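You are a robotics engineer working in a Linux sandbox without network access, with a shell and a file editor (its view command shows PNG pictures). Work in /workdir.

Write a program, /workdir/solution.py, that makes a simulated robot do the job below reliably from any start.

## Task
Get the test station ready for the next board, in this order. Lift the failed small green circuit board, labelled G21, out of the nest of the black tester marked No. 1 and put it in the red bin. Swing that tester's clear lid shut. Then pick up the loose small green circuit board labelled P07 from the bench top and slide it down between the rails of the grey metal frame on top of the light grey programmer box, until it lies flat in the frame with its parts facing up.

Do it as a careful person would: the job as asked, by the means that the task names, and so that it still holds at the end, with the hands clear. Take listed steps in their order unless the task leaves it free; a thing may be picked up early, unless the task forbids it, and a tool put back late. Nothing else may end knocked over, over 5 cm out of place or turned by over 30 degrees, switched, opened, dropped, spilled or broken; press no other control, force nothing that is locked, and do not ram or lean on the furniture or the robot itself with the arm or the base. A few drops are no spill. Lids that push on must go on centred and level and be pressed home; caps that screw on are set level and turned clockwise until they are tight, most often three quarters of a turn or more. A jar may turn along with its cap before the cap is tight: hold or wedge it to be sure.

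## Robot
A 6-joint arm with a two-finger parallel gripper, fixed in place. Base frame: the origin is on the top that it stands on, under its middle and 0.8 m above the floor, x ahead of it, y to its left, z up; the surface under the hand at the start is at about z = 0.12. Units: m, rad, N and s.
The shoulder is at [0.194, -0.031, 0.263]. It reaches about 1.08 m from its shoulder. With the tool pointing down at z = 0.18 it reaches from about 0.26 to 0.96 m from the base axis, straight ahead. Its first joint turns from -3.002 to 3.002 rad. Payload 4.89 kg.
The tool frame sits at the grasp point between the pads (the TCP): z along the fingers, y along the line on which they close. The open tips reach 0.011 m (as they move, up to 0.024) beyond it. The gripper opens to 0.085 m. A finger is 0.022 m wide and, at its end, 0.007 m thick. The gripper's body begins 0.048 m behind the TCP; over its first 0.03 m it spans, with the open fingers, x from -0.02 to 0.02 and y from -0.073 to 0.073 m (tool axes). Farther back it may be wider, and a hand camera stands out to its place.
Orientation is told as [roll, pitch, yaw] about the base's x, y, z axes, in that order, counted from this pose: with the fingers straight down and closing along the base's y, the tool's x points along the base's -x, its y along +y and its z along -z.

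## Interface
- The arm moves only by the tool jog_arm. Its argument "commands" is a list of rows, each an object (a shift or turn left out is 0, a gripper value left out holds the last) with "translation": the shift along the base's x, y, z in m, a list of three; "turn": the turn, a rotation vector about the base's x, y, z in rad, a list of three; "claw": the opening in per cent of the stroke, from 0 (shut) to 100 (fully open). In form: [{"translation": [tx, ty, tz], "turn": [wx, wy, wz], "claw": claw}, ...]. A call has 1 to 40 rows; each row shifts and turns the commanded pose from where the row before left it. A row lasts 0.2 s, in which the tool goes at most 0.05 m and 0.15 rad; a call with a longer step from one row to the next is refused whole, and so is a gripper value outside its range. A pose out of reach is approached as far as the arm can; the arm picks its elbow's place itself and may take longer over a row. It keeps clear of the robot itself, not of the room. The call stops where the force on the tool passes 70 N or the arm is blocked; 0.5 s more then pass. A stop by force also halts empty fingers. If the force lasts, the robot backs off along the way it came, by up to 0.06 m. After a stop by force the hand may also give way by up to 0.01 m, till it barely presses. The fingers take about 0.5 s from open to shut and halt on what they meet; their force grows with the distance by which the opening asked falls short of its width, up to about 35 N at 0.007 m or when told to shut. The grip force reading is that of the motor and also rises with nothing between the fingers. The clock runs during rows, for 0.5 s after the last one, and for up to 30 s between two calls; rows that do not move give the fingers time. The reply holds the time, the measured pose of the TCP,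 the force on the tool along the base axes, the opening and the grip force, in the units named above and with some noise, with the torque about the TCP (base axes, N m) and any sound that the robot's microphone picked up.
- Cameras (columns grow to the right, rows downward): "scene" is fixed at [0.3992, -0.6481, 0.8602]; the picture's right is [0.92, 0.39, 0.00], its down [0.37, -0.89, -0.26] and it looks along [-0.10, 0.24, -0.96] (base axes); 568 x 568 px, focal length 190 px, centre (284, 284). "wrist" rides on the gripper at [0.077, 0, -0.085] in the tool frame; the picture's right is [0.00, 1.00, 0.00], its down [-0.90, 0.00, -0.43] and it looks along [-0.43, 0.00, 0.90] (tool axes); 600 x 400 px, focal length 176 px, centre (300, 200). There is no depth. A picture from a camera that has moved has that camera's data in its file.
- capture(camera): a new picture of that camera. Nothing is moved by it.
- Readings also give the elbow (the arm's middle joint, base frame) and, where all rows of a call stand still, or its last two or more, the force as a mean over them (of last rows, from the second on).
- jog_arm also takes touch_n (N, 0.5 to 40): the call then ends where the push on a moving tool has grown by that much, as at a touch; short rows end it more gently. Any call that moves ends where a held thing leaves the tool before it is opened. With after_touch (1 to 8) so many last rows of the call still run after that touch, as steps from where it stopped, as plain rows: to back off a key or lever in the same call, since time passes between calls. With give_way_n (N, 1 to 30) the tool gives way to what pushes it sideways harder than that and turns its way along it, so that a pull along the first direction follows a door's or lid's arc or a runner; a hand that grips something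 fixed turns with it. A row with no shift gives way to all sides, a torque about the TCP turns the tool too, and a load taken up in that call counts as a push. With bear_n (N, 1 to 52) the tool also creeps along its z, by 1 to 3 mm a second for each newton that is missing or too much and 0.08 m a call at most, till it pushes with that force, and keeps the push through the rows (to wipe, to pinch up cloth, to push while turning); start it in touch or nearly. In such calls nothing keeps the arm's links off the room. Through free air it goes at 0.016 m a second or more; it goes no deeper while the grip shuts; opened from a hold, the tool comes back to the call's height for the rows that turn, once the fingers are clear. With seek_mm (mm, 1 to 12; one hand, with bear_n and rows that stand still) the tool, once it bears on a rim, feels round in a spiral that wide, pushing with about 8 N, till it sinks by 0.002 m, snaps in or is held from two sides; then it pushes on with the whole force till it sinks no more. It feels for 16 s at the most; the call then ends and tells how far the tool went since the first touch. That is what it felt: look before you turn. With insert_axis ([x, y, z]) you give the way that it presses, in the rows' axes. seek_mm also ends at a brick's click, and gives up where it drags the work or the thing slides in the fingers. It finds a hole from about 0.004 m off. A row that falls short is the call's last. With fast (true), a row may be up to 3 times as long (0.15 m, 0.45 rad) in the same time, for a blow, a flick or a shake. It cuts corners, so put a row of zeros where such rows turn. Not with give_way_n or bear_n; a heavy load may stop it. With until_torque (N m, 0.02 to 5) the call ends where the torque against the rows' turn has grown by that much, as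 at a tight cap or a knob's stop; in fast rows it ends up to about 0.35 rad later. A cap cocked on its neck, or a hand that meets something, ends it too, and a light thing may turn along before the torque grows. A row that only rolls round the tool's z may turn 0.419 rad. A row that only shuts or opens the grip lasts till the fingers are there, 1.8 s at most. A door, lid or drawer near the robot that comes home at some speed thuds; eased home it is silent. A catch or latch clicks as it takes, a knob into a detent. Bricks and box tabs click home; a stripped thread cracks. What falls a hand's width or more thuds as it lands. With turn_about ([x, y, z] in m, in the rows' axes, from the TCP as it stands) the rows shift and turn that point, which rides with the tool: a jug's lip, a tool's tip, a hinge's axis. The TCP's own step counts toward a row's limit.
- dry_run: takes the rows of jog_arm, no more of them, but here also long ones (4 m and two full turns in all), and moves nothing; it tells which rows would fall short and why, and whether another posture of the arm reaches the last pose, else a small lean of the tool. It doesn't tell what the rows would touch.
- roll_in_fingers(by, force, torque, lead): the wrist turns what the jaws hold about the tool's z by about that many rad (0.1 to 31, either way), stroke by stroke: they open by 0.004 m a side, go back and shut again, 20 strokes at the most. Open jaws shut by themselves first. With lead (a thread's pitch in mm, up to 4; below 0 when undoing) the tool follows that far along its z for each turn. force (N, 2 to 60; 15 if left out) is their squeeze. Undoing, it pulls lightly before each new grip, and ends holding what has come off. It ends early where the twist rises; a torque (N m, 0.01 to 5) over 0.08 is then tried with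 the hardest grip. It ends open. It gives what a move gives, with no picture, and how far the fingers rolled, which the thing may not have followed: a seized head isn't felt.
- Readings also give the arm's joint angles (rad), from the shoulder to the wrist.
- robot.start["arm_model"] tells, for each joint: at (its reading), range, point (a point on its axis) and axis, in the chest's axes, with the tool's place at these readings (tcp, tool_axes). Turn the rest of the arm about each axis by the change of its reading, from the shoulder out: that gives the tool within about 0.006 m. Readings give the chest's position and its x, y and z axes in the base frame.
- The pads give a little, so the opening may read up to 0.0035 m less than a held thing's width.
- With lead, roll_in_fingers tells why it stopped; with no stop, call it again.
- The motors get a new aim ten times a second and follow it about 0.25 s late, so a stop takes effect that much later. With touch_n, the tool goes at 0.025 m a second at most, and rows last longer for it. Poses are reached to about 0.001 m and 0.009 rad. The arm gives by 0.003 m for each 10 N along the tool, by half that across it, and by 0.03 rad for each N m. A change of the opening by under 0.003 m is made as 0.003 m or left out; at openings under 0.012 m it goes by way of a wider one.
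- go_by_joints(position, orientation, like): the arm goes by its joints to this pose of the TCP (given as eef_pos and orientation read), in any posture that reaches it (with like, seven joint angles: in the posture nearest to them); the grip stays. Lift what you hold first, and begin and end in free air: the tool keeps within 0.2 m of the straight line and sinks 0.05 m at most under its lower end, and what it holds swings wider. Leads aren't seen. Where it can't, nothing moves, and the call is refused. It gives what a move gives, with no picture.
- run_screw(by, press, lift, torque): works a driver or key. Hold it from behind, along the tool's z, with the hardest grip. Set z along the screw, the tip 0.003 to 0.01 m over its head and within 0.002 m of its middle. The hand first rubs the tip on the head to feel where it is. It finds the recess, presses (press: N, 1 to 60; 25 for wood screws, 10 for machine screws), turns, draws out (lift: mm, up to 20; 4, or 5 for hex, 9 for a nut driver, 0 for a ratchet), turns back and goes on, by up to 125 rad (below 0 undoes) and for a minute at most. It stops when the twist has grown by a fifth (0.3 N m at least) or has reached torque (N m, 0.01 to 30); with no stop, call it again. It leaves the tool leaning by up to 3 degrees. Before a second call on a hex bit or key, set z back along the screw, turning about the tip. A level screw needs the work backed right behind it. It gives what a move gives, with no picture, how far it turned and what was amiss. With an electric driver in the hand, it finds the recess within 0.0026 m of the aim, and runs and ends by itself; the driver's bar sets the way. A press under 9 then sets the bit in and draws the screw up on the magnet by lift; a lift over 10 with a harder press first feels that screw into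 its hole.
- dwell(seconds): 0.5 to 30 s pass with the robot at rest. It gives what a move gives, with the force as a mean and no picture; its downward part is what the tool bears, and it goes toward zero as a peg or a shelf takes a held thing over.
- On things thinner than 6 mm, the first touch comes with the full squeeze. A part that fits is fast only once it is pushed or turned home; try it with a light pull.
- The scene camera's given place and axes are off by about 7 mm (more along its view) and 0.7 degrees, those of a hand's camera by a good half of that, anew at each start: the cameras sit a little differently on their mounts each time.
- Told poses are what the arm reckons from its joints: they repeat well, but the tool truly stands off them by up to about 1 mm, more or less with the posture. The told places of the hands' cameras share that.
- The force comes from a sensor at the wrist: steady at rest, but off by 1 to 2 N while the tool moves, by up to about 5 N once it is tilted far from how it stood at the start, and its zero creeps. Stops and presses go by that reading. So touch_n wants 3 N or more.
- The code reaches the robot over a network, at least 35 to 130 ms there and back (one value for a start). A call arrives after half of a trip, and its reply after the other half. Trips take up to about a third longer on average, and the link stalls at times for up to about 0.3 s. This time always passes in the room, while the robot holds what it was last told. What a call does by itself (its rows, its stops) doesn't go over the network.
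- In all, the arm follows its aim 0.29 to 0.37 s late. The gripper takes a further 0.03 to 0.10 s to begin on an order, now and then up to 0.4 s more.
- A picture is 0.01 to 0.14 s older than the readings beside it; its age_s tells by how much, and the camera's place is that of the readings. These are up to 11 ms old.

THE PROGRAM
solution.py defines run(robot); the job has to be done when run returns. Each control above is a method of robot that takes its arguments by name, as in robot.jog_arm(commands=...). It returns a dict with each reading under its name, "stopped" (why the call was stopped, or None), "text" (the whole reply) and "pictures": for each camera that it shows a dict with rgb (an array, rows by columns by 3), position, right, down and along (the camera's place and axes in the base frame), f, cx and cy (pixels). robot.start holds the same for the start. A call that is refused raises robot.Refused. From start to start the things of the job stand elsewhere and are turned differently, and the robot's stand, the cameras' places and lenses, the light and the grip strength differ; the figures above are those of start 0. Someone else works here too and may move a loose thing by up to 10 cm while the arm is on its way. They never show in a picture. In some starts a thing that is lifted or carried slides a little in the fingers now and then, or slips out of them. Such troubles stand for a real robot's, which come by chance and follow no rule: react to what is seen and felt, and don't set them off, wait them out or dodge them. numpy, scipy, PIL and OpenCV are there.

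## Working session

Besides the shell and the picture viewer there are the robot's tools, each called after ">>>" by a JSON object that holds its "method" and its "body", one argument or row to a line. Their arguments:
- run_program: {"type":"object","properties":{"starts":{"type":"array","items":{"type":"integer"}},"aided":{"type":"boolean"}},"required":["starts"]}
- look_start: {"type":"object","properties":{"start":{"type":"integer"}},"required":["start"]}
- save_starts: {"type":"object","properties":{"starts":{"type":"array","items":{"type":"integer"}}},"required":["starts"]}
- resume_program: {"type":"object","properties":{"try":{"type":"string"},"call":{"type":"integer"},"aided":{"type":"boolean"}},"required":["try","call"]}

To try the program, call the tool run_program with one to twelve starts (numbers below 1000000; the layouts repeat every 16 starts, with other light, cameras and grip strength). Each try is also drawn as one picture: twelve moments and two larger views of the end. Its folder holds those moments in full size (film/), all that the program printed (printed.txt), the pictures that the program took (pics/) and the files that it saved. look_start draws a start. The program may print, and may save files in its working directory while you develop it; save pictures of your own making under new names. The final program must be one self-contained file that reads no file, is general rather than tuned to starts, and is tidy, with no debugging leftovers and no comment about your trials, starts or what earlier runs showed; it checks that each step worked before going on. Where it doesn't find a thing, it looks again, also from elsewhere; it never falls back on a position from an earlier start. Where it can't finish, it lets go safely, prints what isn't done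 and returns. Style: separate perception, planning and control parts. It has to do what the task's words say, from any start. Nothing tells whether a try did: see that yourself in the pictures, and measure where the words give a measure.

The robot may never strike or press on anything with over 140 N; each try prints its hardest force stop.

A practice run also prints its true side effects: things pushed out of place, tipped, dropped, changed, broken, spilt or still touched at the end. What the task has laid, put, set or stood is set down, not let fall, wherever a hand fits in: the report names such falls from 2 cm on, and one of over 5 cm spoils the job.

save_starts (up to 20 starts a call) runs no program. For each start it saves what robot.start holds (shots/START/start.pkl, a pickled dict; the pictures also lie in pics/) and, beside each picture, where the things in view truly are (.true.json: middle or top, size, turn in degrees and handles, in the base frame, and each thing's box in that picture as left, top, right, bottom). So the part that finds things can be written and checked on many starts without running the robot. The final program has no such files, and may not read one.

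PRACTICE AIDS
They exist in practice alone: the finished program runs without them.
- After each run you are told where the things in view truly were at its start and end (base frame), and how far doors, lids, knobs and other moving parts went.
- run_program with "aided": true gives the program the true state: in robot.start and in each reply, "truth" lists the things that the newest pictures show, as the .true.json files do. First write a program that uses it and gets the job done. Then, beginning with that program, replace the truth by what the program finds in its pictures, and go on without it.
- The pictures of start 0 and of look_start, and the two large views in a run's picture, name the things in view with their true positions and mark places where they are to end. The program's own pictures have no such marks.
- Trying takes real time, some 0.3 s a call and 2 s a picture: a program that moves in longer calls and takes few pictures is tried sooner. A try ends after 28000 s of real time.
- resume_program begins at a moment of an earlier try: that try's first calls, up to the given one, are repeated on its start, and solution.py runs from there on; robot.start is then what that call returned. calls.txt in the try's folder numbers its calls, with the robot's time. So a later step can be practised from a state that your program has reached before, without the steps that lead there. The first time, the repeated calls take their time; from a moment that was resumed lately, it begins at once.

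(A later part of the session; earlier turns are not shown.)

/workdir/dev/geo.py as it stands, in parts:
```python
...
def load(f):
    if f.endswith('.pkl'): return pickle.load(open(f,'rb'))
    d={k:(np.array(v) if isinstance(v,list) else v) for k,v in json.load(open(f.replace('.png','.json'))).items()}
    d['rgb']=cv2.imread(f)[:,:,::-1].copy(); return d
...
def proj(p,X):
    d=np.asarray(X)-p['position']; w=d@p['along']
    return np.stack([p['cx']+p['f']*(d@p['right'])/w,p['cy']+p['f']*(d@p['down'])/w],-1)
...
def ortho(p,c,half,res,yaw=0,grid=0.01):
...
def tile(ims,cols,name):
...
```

>>> {"method": "run_program", "body": {
  "starts": [0,1,5,6],
  "aided": true
}}

```text
start 0: the program ran to its end; ended at 39 s after 36 calls; force stops 0; side effects: none; picture: runs/009_start0/film.png
truly, at the start (base frame, m): circuit board middle [0.164, -0.728, 0.147], turned 180.0 degrees; reject bin middle [0.461, 0.007, 0.063], turned 64.0 degrees; far tester lid middle [0.35, -0.727, 0.202], turned to 128.0 degrees (shut 0.0, open 128.0); circuit board middle [0.436, -0.177, 0.005], turned -26.0 degrees; programmer nest top [0.301, -0.462, 0.204], turned -90.0 degrees
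truly, at the end (base frame, m): circuit board middle [0.164, -0.728, 0.147], turned 180.0 degrees; reject bin middle [0.461, 0.007, 0.063], turned 64.0 degrees; far tester lid middle [0.35, -0.727, 0.202], turned to 128.0 degrees (shut 0.0, open 128.0); circuit board middle [0.436, -0.177, 0.005], turned -26.0 degrees; programmer nest top [0.301, -0.462, 0.204], turned -90.0 degrees; thing middle [0.48, -0.323, 0.028], turned 180.0 degrees; thing middle [0.425, -0.323, 0.028], turned 180.0 degrees; thing middle [0.535, -0.323, 0.028], turned 180.0 degrees
truly, parts that move: far tester lid turns from 0 (shut) to 128 (open) degrees: 128 at the start, 128 to 128 on the way, 128 at the end; tray clamp pad slides from 0 (shut) to 20 (open) mm: -0 at the start, -0 to -0 on the way, -0 at the end; far tester probe nest slides from 0 (shut) to 4 (open) mm: -0 at the start, -0 to -0 on the way, -0 at the end; far tester power switch turns from 0 (shut) to 90 (open) degrees: 90 at the start, 90 to 90 on the way, 90 at the end; far tester start button slides from 0 (shut) to 4 (open) mm: -0 at the start, -0 to -0 on the way, -0 at the end; far tester reset button slides from 0 (shut) to 4 (open) mm: -0 at the start, -0 to -0 on the way, -0 at the end; air shut-off lever turns from 0 (shut) to 90 (open) degrees: 0 at the start, 0 to 0 on the way, 0 at the end; turner head turns from 0 (shut) to 180 (open) degrees: 0 at the start, 0 to 0 on the way, 0 at the end

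start 1: the program ran to its end; ended at 45 s after 36 calls; force stops 0; side effects: none; picture: runs/009_start1/film.png
truly, at the start (base frame, m): circuit board middle [0.064, -0.778, 0.147], turned 180.0 degrees; reject bin middle [0.455, -0.003, 0.063], turned -38.0 degrees; far tester lid middle [0.25, -0.777, 0.202], turned to 128.0 degrees (shut 0.0, open 128.0); circuit board middle [0.305, -0.236, 0.005], turned -87.0 degrees; programmer nest top [0.201, -0.512, 0.204], turned -90.0 degrees; far tester probe nest middle [0.075, -0.766, 0.129], slid to -0.0 (shut 0.0, open 0.004); far tester power switch middle [-0.074, -0.813, 0.136], turned to 90.0 degrees (shut 0.0, open 90.0); turner head middle [-0.325, -0.616, 0.154], turned to 0.0 degrees (shut 0.0, open 180.0)
truly, at the end (base frame, m): circuit board middle [0.064, -0.778, 0.147], turned 180.0 degrees; reject bin middle [0.455, -0.003, 0.063], turned -38.0 degrees; far tester lid middle [0.25, -0.777, 0.202], turned to 128.0 degrees (shut 0.0, open 128.0); circuit board middle [0.305, -0.236, 0.005], turned -87.0 degrees; programmer nest top [0.201, -0.512, 0.204], turned -90.0 degrees; programmer power switch middle [0.185, -0.316, 0.103], turned to 90.0 degrees (shut 0.0, open 90.0); thing middle [0.325, -0.373, 0.028], turned 180.0 degrees; thing middle [0.38, -0.373, 0.028], turned 180.0 degrees; thing middle [0.435, -0.373, 0.028], turned 180.0 degrees
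truly, parts that move: far tester lid turns from 0 (shut) to 128 (open) degrees: 128 at the start, 128 to 128 on the way, 128 at the end; far tester probe nest slides from 0 (shut) to 4 (open) mm: -0 at the start, -0 to -0 on the way, -0 at the end; far tester power switch turns from 0 (shut) to 90 (open) degrees: 90 at the start, 90 to 90 on the way, 90 at the end; turner head turns from 0 (shut) to 180 (open) degrees: 0 at the start, 0 to 0 on the way, 0 at the end; tray clamp pad slides from 0 (shut) to 20 (open) mm: -0 at the start, -0 to -0 on the way, -0 at the end; far tester start button slides from 0 (shut) to 4 (open) mm: -0 at the start, -0 to -0 on the way, -0 at the end; far tester reset button slides from 0 (shut) to 4 (open) mm: -0 at the start, -0 to -0 on the way, -0 at the end; air shut-off lever turns from 0 (shut) to 90 (open) degrees: 0 at the start, 0 to 0 on the way, 0 at the end

start 5: the program ran to its end; ended at 42 s after 36 calls; force stops 0; side effects: none; picture: runs/009_start5/film.png
truly, at the start (base frame, m): circuit board middle [0.114, -0.728, 0.147], turned 180.0 degrees; reject bin middle [0.505, 0.144, 0.063], turned -11.0 degrees; far tester lid middle [0.3, -0.727, 0.202], turned to 128.0 degrees (shut 0.0, open 128.0); circuit board middle [0.378, -0.146, 0.005], turned 153.0 degrees; programmer nest top [0.251, -0.462, 0.204], turned -90.0 degrees; thing middle [0.485, -0.322, 0.028], turned 180.0 degrees; thing middle [0.43, -0.322, 0.028], turned 180.0 degrees; thing middle [0.375, -0.322, 0.028], turned 180.0 degrees
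truly, at the end (base frame, m): circuit board middle [0.114, -0.728, 0.147], turned 180.0 degrees; reject bin middle [0.505, 0.144, 0.063], turned -11.0 degrees; far tester lid middle [0.3, -0.727, 0.202], turned to 128.0 degrees (shut 0.0, open 128.0); circuit board middle [0.378, -0.146, 0.005], turned 153.0 degrees; programmer nest top [0.251, -0.462, 0.204], turned -90.0 degrees; thing middle [0.43, -0.322, 0.028], turned 180.0 degrees; thing middle [0.375, -0.322, 0.028], turned 180.0 degrees; thing middle [0.485, -0.322, 0.028], turned 180.0 degrees
truly, parts that move: far tester lid turns from 0 (shut) to 128 (open) degrees: 128 at the start, 128 to 128 on the way, 128 at the end; tray clamp pad slides from 0 (shut) to 20 (open) mm: -0 at the start, -0 to -0 on the way, -0 at the end; far tester probe nest slides from 0 (shut) to 4 (open) mm: -0 at the start, -0 to -0 on the way, -0 at the end; far tester power switch turns from 0 (shut) to 90 (open) degrees: 90 at the start, 90 to 90 on the way, 90 at the end; far tester start button slides from 0 (shut) to 4 (open) mm: -0 at the start, -0 to -0 on the way, -0 at the end; far tester reset button slides from 0 (shut) to 4 (open) mm: -0 at the start, -0 to -0 on the way, -0 at the end; air shut-off lever turns from 0 (shut) to 90 (open) degrees: 0 at the start, 0 to 0 on the way, 0 at the end; turner head turns from 0 (shut) to 180 (open) degrees: 0 at the start, 0 to 0 on the way, 0 at the end

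start 6: the program ran to its end; ended at 40 s after 36 calls; force stops 0; side effects: none; picture: runs/009_start6/film.png
truly, at the start (base frame, m): circuit board middle [0.114, -0.778, 0.147], turned 180.0 degrees; reject bin middle [0.484, -0.047, 0.063], turned 51.0 degrees; far tester lid middle [0.3, -0.777, 0.202], turned to 128.0 degrees (shut 0.0, open 128.0); circuit board middle [0.387, -0.236, 0.005], turned -96.0 degrees; programmer nest top [0.251, -0.512, 0.204], turned -90.0 degrees; programmer power switch middle [0.235, -0.316, 0.103], turned to 90.0 degrees (shut 0.0, open 90.0); thing middle [0.485, -0.372, 0.028], turned 180.0 degrees; thing middle [0.43, -0.372, 0.028], turned 180.0 degrees; thing middle [0.375, -0.372, 0.028], turned 180.0 degrees
truly, at the end (base frame, m): reject bin middle [0.484, -0.047, 0.063], turned 51.0 degrees; far tester lid middle [0.3, -0.777, 0.202], turned to 128.0 degrees (shut 0.0, open 128.0); circuit board middle [0.387, -0.236, 0.005], turned -96.0 degrees; thing middle [0.43, -0.372, 0.028], turned 180.0 degrees; thing middle [0.375, -0.372, 0.028], turned 180.0 degrees; programmer power switch middle [0.235, -0.316, 0.103], turned to 90.0 degrees (shut 0.0, open 90.0); thing middle [0.485, -0.372, 0.028], turned 180.0 degrees; thing middle [0.569, -0.62, 0.042], turned 180.0 degrees
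truly, parts that move: far tester lid turns from 0 (shut) to 128 (open) degrees: 128 at the start, 128 to 128 on the way, 128 at the end; programmer power switch turns from 0 (shut) to 90 (open) degrees: 90 at the start, 90 to 90 on the way, 90 at the end; far tester probe nest slides from 0 (shut) to 4 (open) mm: -0 at the start, -0 to -0 on the way, -0 at the end; turner jaw switch turns from 0 (shut) to 90 (open) degrees: 0 at the start, 0 to 0 on the way, 0 at the end; far tester start button slides from 0 (shut) to 4 (open) mm: -0 at the start, -0 to -0 on the way, -0 at the end; far tester power switch turns from 0 (shut) to 90 (open) degrees: 90 at the start, 90 to 90 on the way, 90 at the end; far tester reset button slides from 0 (shut) to 4 (open) mm: -0 at the start, -0 to -0 on the way, -0 at the end; air shut-off lever turns from 0 (shut) to 90 (open) degrees: 0 at the start, 0 to 0 on the way, 0 at the end
```

```bash
cd /workdir; cat > dev/cal.py <<'EOF'
import sys; sys.path.insert(0,'/workdir/dev')
from geo import *
from scipy.optimize import least_squares
from scipy.spatial.transform import Rotation as Rot
def corr(p,c):
    A=np.stack([p['right'],p['down'],p['along']],1); U,_,V=np.linalg.svd(A); A=U@V
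    B=A@Rot.from_rotvec(c[3:6]).as_matrix(); q=dict(p)
    q['position']=p['position']+A@c[:3]; q['right'],q['down'],q['along']=B.T
    if len(c)>6: q['f']=p['f']*(1+c[6])
    return q
def dot(p,X,r,sig=0.0012):
    res=0.00025
    im=ortho(p,X,r+0.004,res,grid=0).astype(np.float32).mean(2)
    n=int(0.008/res); g=(np.arange(n)+.5)*res-0.004; T=-np.exp(-(g[:,None]**2+g[None]**2)/2/sig**2).astype(np.float32)
    S=cv2.matchTemplate(im,T-T.mean(),cv2.TM_CCORR); j,i=np.unravel_index(S.argmax(),S.shape)
    if min(i,j)==0 or max(i,j)==S.shape[0]-1: return None
    di=(S[j,i-1]-S[j,i+1])/2/(S[j,i-1]-2*S[j,i]+S[j,i+1]); dj=(S[j-1,i]-S[j+1,i])/2/(S[j-1,i]-2*S[j,i]+S[j+1,i])
    m=(S.shape[0]-1)/2
    return proj(p,np.array(X)+[(i+di-m)*res,-(j+dj-m)*res,0])
OFF={0:(0,0),1:(-0.1,-0.05),5:(-0.05,0),6:(-0.05,-0.05)}
def calib(s):
    R=f'/workdir/runs/009_start{s}/'; P=[load(R+f'f{k}.pkl') for k in range(4)]
    F=np.array([0.301+OFF[s][0],-0.462+OFF[s][1],0.212])
    M=np.array([[x,y,0] for y in(-0.039,0.039) for x in(-0.039,-0.013,0.013,0.039)])
    x=np.zeros(9)
    for r in (0.009,0.003,0.002):
        obs=[]
        for p in P:
            q=corr(p,x[:6])
            for m in M:
                uv=dot(q,F+[x[6],x[7],0]+Rot.from_euler('z',x[8]).apply(m),r)
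                if uv is not None: obs.append((p,m,uv))
        def f(x): return np.concatenate([proj(corr(p,x[:6]),F+[x[6],x[7],0]+Rot.from_euler('z',x[8]).apply(m))-uv for p,m,uv in obs]+[x[:3]/0.004*0.2,x[3:6]/0.007*0.2])
        o=least_squares(f,x,loss='cauchy',f_scale=0.5,x_scale=0.001); x=o.x
    print(s,len(obs),x*1000,'med',np.median(abs(o.fun)),'max',abs(o.fun).max())
    return x,F+[x[6],x[7],0]
if __name__=='__main__':
    C={s:calib(s) for s in OFF}; pickle.dump(C,open('/workdir/dev/cal.pkl','wb'))
    ims=[]
    for s,k in ((6,'f0'),(5,'f2')):
        p=corr(load(f'/workdir/runs/009_start{s}/{k}.pkl'),C[s][0][:6]); ims.append(ortho(p,C[s][1]+[-0.06,0.05,-0.012],0.15,0.0004,grid=0.02))
    for s,k in ((6,'t4'),(1,'t0')):
        p=corr(load(f'/workdir/runs/009_start{s}/{k}.pkl'),C[s][0][:6]); ims.append(ortho(p,[0.164+OFF[s][0],-0.728+OFF[s][1],0.122],0.2,0.000533,grid=0.02))
    tile(ims,2,'a')
EOF
python3 dev/cal.py
```

```text
0 31 [ -1.3359   2.6627  -4.3015   1.6394  -4.5698 -12.7281  -1.9424  -1.2031   5.8206] med 0.07371823759494589 max 0.36366033026735084
1 29 [ 2.6736  0.6734  4.7817 -5.7343  3.1033 -1.0658  1.6447 -0.254   1.8096] med 0.05955695004453787 max 0.32950315217654236
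5 31 [-2.2419 -0.8133  2.2179 -0.4502  0.9903 -1.5464  0.1714  1.6412  3.2558] med 0.054984131308934536 max 0.26987198695812253
6 30 [-2.3213 -5.496  12.9904  0.1995  2.6262  6.4891 -1.1085  0.4607 -2.7015] med 0.06224143436609353 max 0.6495191121318145
```

View /workdir/view/a.png

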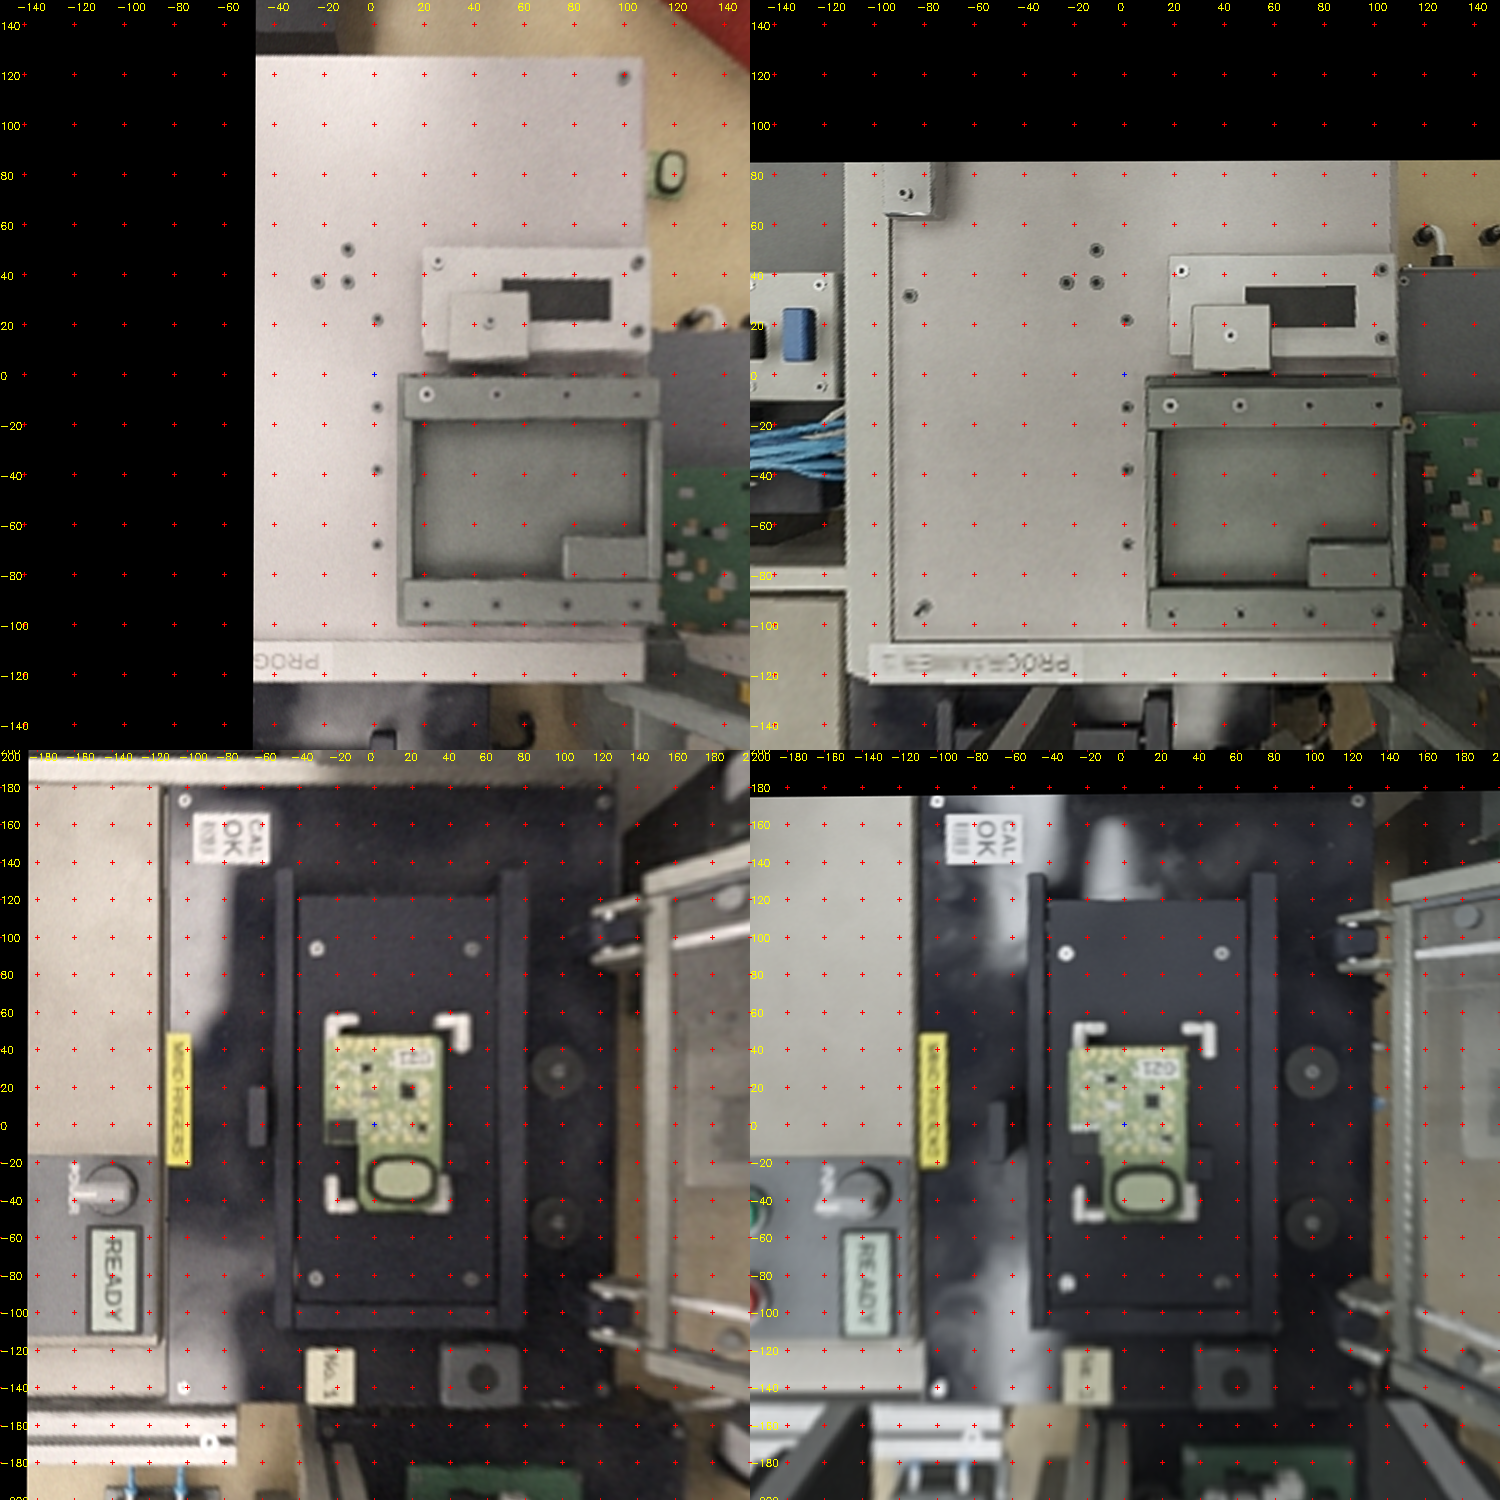

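```bash
cd /workdir; cat > /tmp/t.py <<'EOF'
import sys; sys.path.insert(0,'/workdir/dev')
from cal import *
C=pickle.load(open('/workdir/dev/cal.pkl','rb'))
def meas(rel,views,neg,sig):
    out=[]
    for s in OFF:
        x,F=C[s]; Rz=Rot.from_euler('z',x[8]); F=F*[1,1,0]
        P=[corr(load(f'/workdir/runs/009_start{s}/{k}.pkl'),x[:6]) for k in views]
        if neg:
            for p in P: p['rgb']=255-p['rgb']
        X=F+Rz.apply(rel)
        for r in (0.005,0.002):
            obs=[]
            for p in P:
                u,v=proj(p,X)
                if 10<u<590 and 8<v<222:
                    uv=dot(p,X,r,sig)
                    if uv is not None: obs.append((p,*uv))
            if len(obs)<2: break
            X,res=tri(obs)
        else:
            if np.abs(res).max()<0.7: out.append(Rz.inv().apply(X-F))
    out=np.array(out)*1000
    print(np.round(np.array(rel)*1000),len(out),np.round(np.median(out,0),1) if len(out) else '',np.round(out.std(0),1) if len(out) else '')
for x,y,z in [(1,-68,200),(1,-38,200),(1,-13,200),(1,22,200),(-11,37,200),(-23,37,200),(-11,50,200),(-86,31,200),(-81,-93,200),(100,119,200),(23,42,203),(103,42,203),(103,15,203),(43,16,214)]:
    meas([(x-60)/1e3,(y+50)/1e3,z/1e3],['f0','f1','f2','f3'],False,0.0014)
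for x in (-39,-13,13,39):
    for y in (-39,39): meas([x/1e3,y/1e3,0.212],['f0','f1','f2','f3'],False,0.0012)
print('tester')
for x,y,z in [(-30,90,133),(50,90,133),(-30,-80,133),(50,-80,133),(-101,173,122),(123,173,122),(-101,-141,122),(123,-141,122),(99,28,124),(99,-52,124)]:
    meas([(x-137)/1e3,(y-266)/1e3,z/1e3],['t0','t1','t2','t3','t4'],True,0.0025)
ims=[]
for s in OFF:
    x,F=C[s]; p=corr(load(f'/workdir/runs/009_start{s}/t2.pkl'),x[:6])
    ims.append(ortho(p,[0.164+OFF[s][0]+x[6],-0.728+OFF[s][1]+x[7],0.1436],0.045,0.000125,180,grid=0.01))
tile(ims[:2]+ims[2:],2,'a')
EOF
python3 /tmp/t.py
```

```text
[-59. -18. 200.] 4 [-59. -18. 200.] [0.  0.  0.2]
[-59.  12. 200.] 4 [-59.1  12.  199.9] [0.  0.  0.2]
[-59.  37. 200.] 4 [-59.1  37.  200. ] [0.  0.1 0.3]
[-59.  72. 200.] 4 [-59.1  72.  200. ] [0.  0.1 0.2]
[-71.  87. 200.] 4 [-71.1  87.  200.1] [0.  0.1 0.2]
[-83.  87. 200.] 4 [-83.1  87.  200. ] [0.  0.1 0.3]
[-71. 100. 200.] 4 [-71.1 100.  200.1] [0.  0.1 0.1]
[-146.   81.  200.] 0  
[-141.  -43.  200.] 0  
[ 40. 169. 200.] 2 [ 39.  169.3 200.1] [0.1 0.2 0. ]
[-37.  92. 203.] 4 [-35.1  89.9 209.3] [0.  0.2 0.3]
[ 43.  92. 203.] 4 [ 41.   90.1 208.8] [0.1 0.1 0.3]
[ 43.  65. 203.] 4 [ 41.   64.1 208.7] [0.1 0.1 0.2]
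[-17.  66. 214.] 4 [-15.9  65.1 214.5] [0.1 0.1 0.3]
[-39. -39. 212.] 4 [-39. -39. 212.] [0.  0.  0.1]
[-39.  39. 212.] 4 [-38.9  38.9 212.5] [2.  0.9 0.4]
[-13. -39. 212.] 4 [-13.1 -39.  212. ] [0.  0.  0.2]
[-13.  39. 212.] 4 [-12.9  39.  211.9] [0.  0.1 0.2]
[ 13. -39. 212.] 4 [ 13. -39. 212.] [0.  0.1 0.2]
[ 13.  39. 212.] 4 [ 13.   39.  211.9] [0.  0.  0.1]
[ 39. -39. 212.] 4 [ 39.  -39.  211.9] [0.  0.  0.1]
[ 39.  39. 212.] 4 [ 39.   39.1 212.1] [0.1 0.  0.3]
tester
[-167. -176.  133.] 4 [-168.8 -175.6  131.7] [0.9 0.6 0.9]
[ -87. -176.  133.] 3 [ -88.6 -175.7  131.9] [0.6 0.4 0.2]
[-167. -346.  133.] 4 [-168.8 -345.9  131.2] [1.  0.6 0.7]
[ -87. -346.  133.] 4 [ -89.  -345.5  131. ] [1.5 1.2 2.4]
[-238.  -93.  122.] 4 [-238.6  -92.7  119.9] [1.1 0.6 1. ]
[-14. -93. 122.] 2 [-12.8 -90.9 116.7] [1.9 2.8 6.8]
[-238. -407.  122.] 4 [-238.3 -406.1  122.4] [1.  1.3 1.2]
[ -14. -407.  122.] 0  
[ -38. -238.  124.] 4 [ -40.7 -237.3  125.1] [1.  0.6 0.8]
[ -38. -318.  124.] 3 [ -40.5 -317.2  124.6] [1.3 1.  1. ]
```

View /workdir/view/a.png

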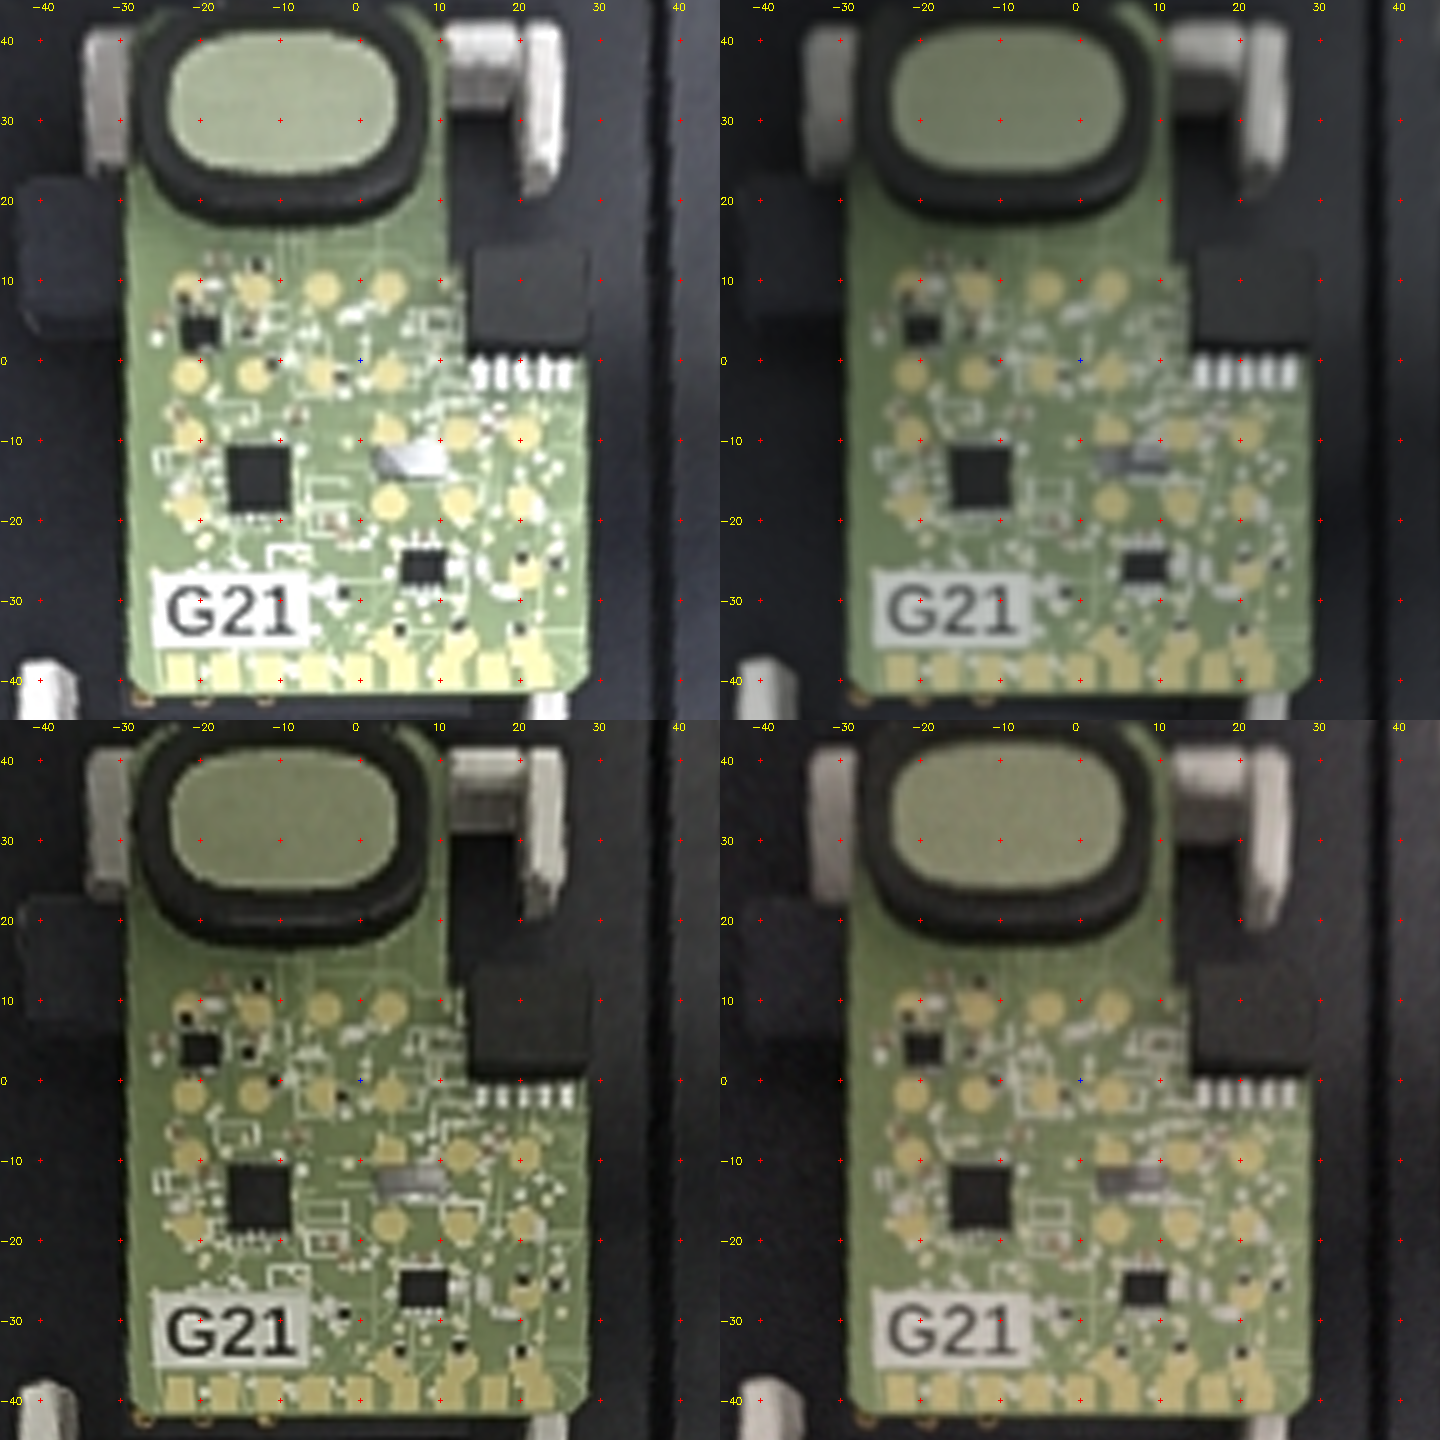

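```bash
cd /workdir; cat > /tmp/t.py <<'EOF'
import sys; sys.path.insert(0,'/workdir/dev')
from cal import *
C=pickle.load(open('/workdir/dev/cal.pkl','rb'))
def ncc(a,b): a=a-a.mean(); b=b-b.mean(); return (a*b).sum()/np.sqrt((a*a).sum()*(b*b).sum())
for name,(bx,by,h) in dict(label=(-16,-31,8),pads=(10,-17,8),edge=(10,-36,4),chip=(-12,-15,5),ringin=(-9,29,10),conn=(19,5,7)).items():
    out=[]
    for s in OFF:
        x,F=C[s]; P=[corr(load(f'/workdir/runs/009_start{s}/{k}.pkl'),x[:6]) for k in ('t1','t2','t3')]
        c=np.array([0.164+OFF[s][0]+x[6]-bx/1e3,-0.728+OFF[s][1]+x[7]-by/1e3,0])
        zs=np.arange(0.140,0.158,0.0002); sc=[]
        for z in zs:
            I=[ortho(p,c+[0,0,z],h/1e3,0.0004,grid=0).astype(float).mean(2) for p in P]
            sc.append(ncc(I[0],I[2])+ncc(I[1],I[2]))
        out.append((round(zs[np.argmax(sc)]*1e3-142,1),round(max(sc)/2,2)))
    print(name,[tuple(map(float,o)) for o in out])
# width of the board against height
for s in OFF:
    x,F=C[s]; p=corr(load(f'/workdir/runs/009_start{s}/t2.pkl'),x[:6]); c=np.array([0.164+OFF[s][0]+x[6],-0.728+OFF[s][1]+x[7],0.146])
    im=ortho(p,c,0.05,0.0001,180,grid=0).astype(float)[...,1]
    pr=cv2.GaussianBlur(im[560:760].mean(0)[None],(0,0),4)[0]; g=np.gradient(pr); l=g[150:280].argmax()+150; r=g[750:850].argmin()+750
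    pr=cv2.GaussianBlur(im[:,350:700].mean(1)[None],(0,0),4)[0]; g=np.gradient(pr); b=g[900:950].argmin()+900
    print(s,(l+.5)/10-50,(r+.5)/10-50,(r-l)/10,'bottom',50-(b+.5)/10)
EOF
python3 /tmp/t.py
```

```text
label [(3.6, 0.7), (5.0, 0.89), (5.0, 0.89), (4.4, 0.9)]
pads [(3.2, 0.4), (4.6, 0.32), (4.4, 0.54), (4.0, 0.49)]
edge [(3.4, 0.79), (4.8, 0.87), (5.0, 0.85), (4.4, 0.9)]
chip [(3.6, 0.89), (4.8, 0.97), (4.8, 0.95), (4.2, 0.96)]
ringin [(9.0, 0.98), (9.4, 0.99), (9.2, 0.98), (9.0, 0.99)]
conn [(6.2, 0.53), (7.2, 0.63), (8.6, 0.39), (7.6, 0.61)]
0 -28.45 27.849999999999994 56.3 bottom -42.05
1 -28.45 28.150000000000006 56.6 bottom -41.95
5 -28.35 27.950000000000003 56.3 bottom -42.150000000000006
6 -28.25 28.150000000000006 56.4 bottom -42.25
```

```bash
cd /workdir; ls; ls dev runs; cat dev/base.py; cat dev/geo.py; cat dev/show.py
```

```text
dev
pics
runs
shots
solution.py
start0
view
dev:
base.py
cal.pkl
cal.py
e1.py
e2.py
e3.py
e4.py
e5.py
e6.py
e7.py
geo.py
show.py

runs:
002_start1
003_start0
004_start0
005_start0
006_start3
007_start3
008_start3
009_start0
009_start1
009_start5
009_start6
import numpy as np, pickle, json
from scipy.spatial.transform import Rotation as Rot
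R0 = np.diag([-1.0, 1.0, -1.0])
def rot_of(rpy): return Rot.from_euler('xyz', rpy).as_matrix() @ R0
def ori(yaw=0, pitch=0, roll=0):
    return Rot.from_euler('z', yaw, degrees=True).as_matrix() @ Rot.from_euler('xy', [roll, pitch], degrees=True).as_matrix() @ R0
class Arm:
    def __init__(s, robot):
        s.r = robot; s.n = 0; s.take(robot.start)
    def take(s, rep):
        s.last = rep; s.p = np.array(rep['eef_pos']); s.R = rot_of(rep['orientation'])
    def note(s, rep, tag=''):
        s.take(rep)
        if tag: print(tag, 't=%.1f' % rep['time'], rep['eef_pos'], rep['orientation'], 'F', rep['force'], 'M', rep['moment'], 'op', rep['opening'], rep['gripper_force'], (rep['stopped'] or '')[:60], [l for l in rep['text'].split('\n') if 'sound' in l or 'heard' in l] or '')
    def rows(s, p0, Ra, p, R, claw=None, step=0.045, ang=0.14):
        d = np.array(p) - p0; w = Rot.from_matrix(R @ Ra.T).as_rotvec()
        n = max(1, int(np.ceil(max(np.linalg.norm(d) / step, np.linalg.norm(w) / ang))))
        rows = [dict(translation=list(map(float, d / n)), turn=list(map(float, w / n))) for _ in range(n)]
        if claw is not None:
            for r in rows: r['claw'] = claw
        return rows
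    def go(s, p, R=None, claw=None, step=0.045, ang=0.14, tag='', **kw):
        R = s.R if R is None else R
        rows = s.rows(s.p, s.R, p, R, claw, step, ang)
        for i in range(0, len(rows), 40):
            rep = s.r.jog_arm(commands=rows[i:i+40], **kw)
            if rep['stopped']: break
        s.note(rep, tag or ('stop' if rep['stopped'] else ''))
        return rep
    def by(s, d, **kw): return s.go(s.p + np.array(d), **kw)
    def grip(s, claw, n=1, tag=''):
        rep = s.r.jog_arm(commands=[dict(claw=claw)] * n); s.note(rep, tag); return rep
    def wait(s, tag='w', t=0.5):
        rep = s.r.dwell(seconds=t); s.note(rep, tag); return rep
    def snap(s, name, cam='wrist'):
        rep = s.r.capture(camera=cam)
        pic = dict(rep['pictures'][cam]); pic['truth'] = rep.get('truth'); pic['eef'] = s.last['eef_pos']; pic['ori'] = s.last['orientation']; pic['opening'] = s.last['opening']
        if name: pickle.dump(pic, open(f'{name}.pkl', 'wb'))
        return pic
    def truth(s, name, cam='wrist'):
        return [{k: v for k, v in t.items() if k in ('centre', 'yaw', 'tilt', 'now', 'foot_top_z', 'handles')} for t in s.snap(None, cam)['truth'] if t['name'] == name]
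import pickle, numpy as np, cv2, json
np.set_printoptions(precision=4,suppress=True,linewidth=200)
def load(f):
    if f.endswith('.pkl'): return pickle.load(open(f,'rb'))
    d={k:(np.array(v) if isinstance(v,list) else v) for k,v in json.load(open(f.replace('.png','.json'))).items()}
    d['rgb']=cv2.imread(f)[:,:,::-1].copy(); return d
def ray(p,u,v):
    return np.array(p['along'])+(u-p['cx'])/p['f']*np.array(p['right'])+(v-p['cy'])/p['f']*np.array(p['down'])
def onz(p,u,v,z):
    d=ray(p,u,v); o=np.array(p['position']); return o+d*(z-o[2])/d[2]
def proj(p,X):
    d=np.asarray(X)-p['position']; w=d@p['along']
    return np.stack([p['cx']+p['f']*(d@p['right'])/w,p['cy']+p['f']*(d@p['down'])/w],-1)
def tri(obs):
    A=np.zeros((3,3));b=np.zeros(3)
    for p,u,v in obs:
        d=ray(p,u,v);d/=np.linalg.norm(d);M=np.eye(3)-np.outer(d,d);A+=M;b+=M@p['position']
    X=np.linalg.solve(A,b)
    return X,[np.round(proj(p,X)-[u,v],1) for p,u,v in obs]
def ortho(p,c,half,res,yaw=0,grid=0.01):
    n=int(round(2*half/res)); g=(np.arange(n)+.5)*res-half
    U,V=np.meshgrid(g,-g); a=np.radians(yaw)
    X=np.stack([c[0]+np.cos(a)*U-np.sin(a)*V,c[1]+np.sin(a)*U+np.cos(a)*V,np.full_like(U,c[2])],-1)
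    uv=proj(p,X).astype(np.float32)-0.5
    im=cv2.remap(np.ascontiguousarray(p['rgb'][:,:,::-1]),uv[...,0],uv[...,1],cv2.INTER_CUBIC)
    if grid:
        k=int(half/grid)
        for i in range(-k,k+1):
            for j in range(-k,k+1):
                q=(int(round(n/2+i*grid/res-.5)),int(round(n/2-j*grid/res-.5)))
                cv2.drawMarker(im,q,(0,0,255) if i or j else (255,0,0),cv2.MARKER_CROSS,5,1)
            cv2.putText(im,str(int(round(i*grid*1000))),(int(n/2+i*grid/res-8),10),0,0.33,(0,255,255),1)
            cv2.putText(im,str(int(round(i*grid*1000))),(0,int(n/2-i*grid/res+4)),0,0.33,(0,255,255),1)
    return im
def tile(ims,cols,name):
    h=max(i.shape[0] for i in ims); w=max(i.shape[1] for i in ims)
    rows=(len(ims)+cols-1)//cols
    C=np.zeros((rows*h,cols*w,3),np.uint8)
    for k,i in enumerate(ims):
        if i.ndim==2: i=cv2.cvtColor(i,cv2.COLOR_GRAY2BGR)
        C[k//cols*h:k//cols*h+i.shape[0],k%cols*w:k%cols*w+i.shape[1]]=i
    cv2.imwrite('/workdir/view/'+name+'.png',C)
import sys, pickle, cv2, numpy as np
# usage: show.py out scale cols files...
out, sc, cols = sys.argv[1], float(sys.argv[2]), int(sys.argv[3])
ims=[]
for f in sys.argv[4:]:
    crop=None
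    if '@' in f:
        f,c=f.split('@'); crop=list(map(int,c.split(',')))
    im = pickle.load(open(f,'rb'))['rgb'][:,:,::-1].copy() if f.endswith('.pkl') else cv2.imread(f)
    if crop: im=im[crop[1]:crop[3],crop[0]:crop[2]]
    im=cv2.resize(im,None,fx=sc,fy=sc,interpolation=cv2.INTER_CUBIC if sc>=1 else cv2.INTER_AREA)
    cv2.putText(im,'/'.join(f.split('/')[-3:]).replace('runs/','').replace('pics/',''),(4,14),0,0.45,(0,255,255),1)
    ims.append(im)
h=max(i.shape[0] for i in ims); w=max(i.shape[1] for i in ims)
rows=(len(ims)+cols-1)//cols
C=np.zeros((rows*h,cols*w,3),np.uint8)
for k,i in enumerate(ims): C[k//cols*h:k//cols*h+i.shape[0],k%cols*w:k%cols*w+i.shape[1]]=i
cv2.imwrite('view/'+out+'.png',C)
```

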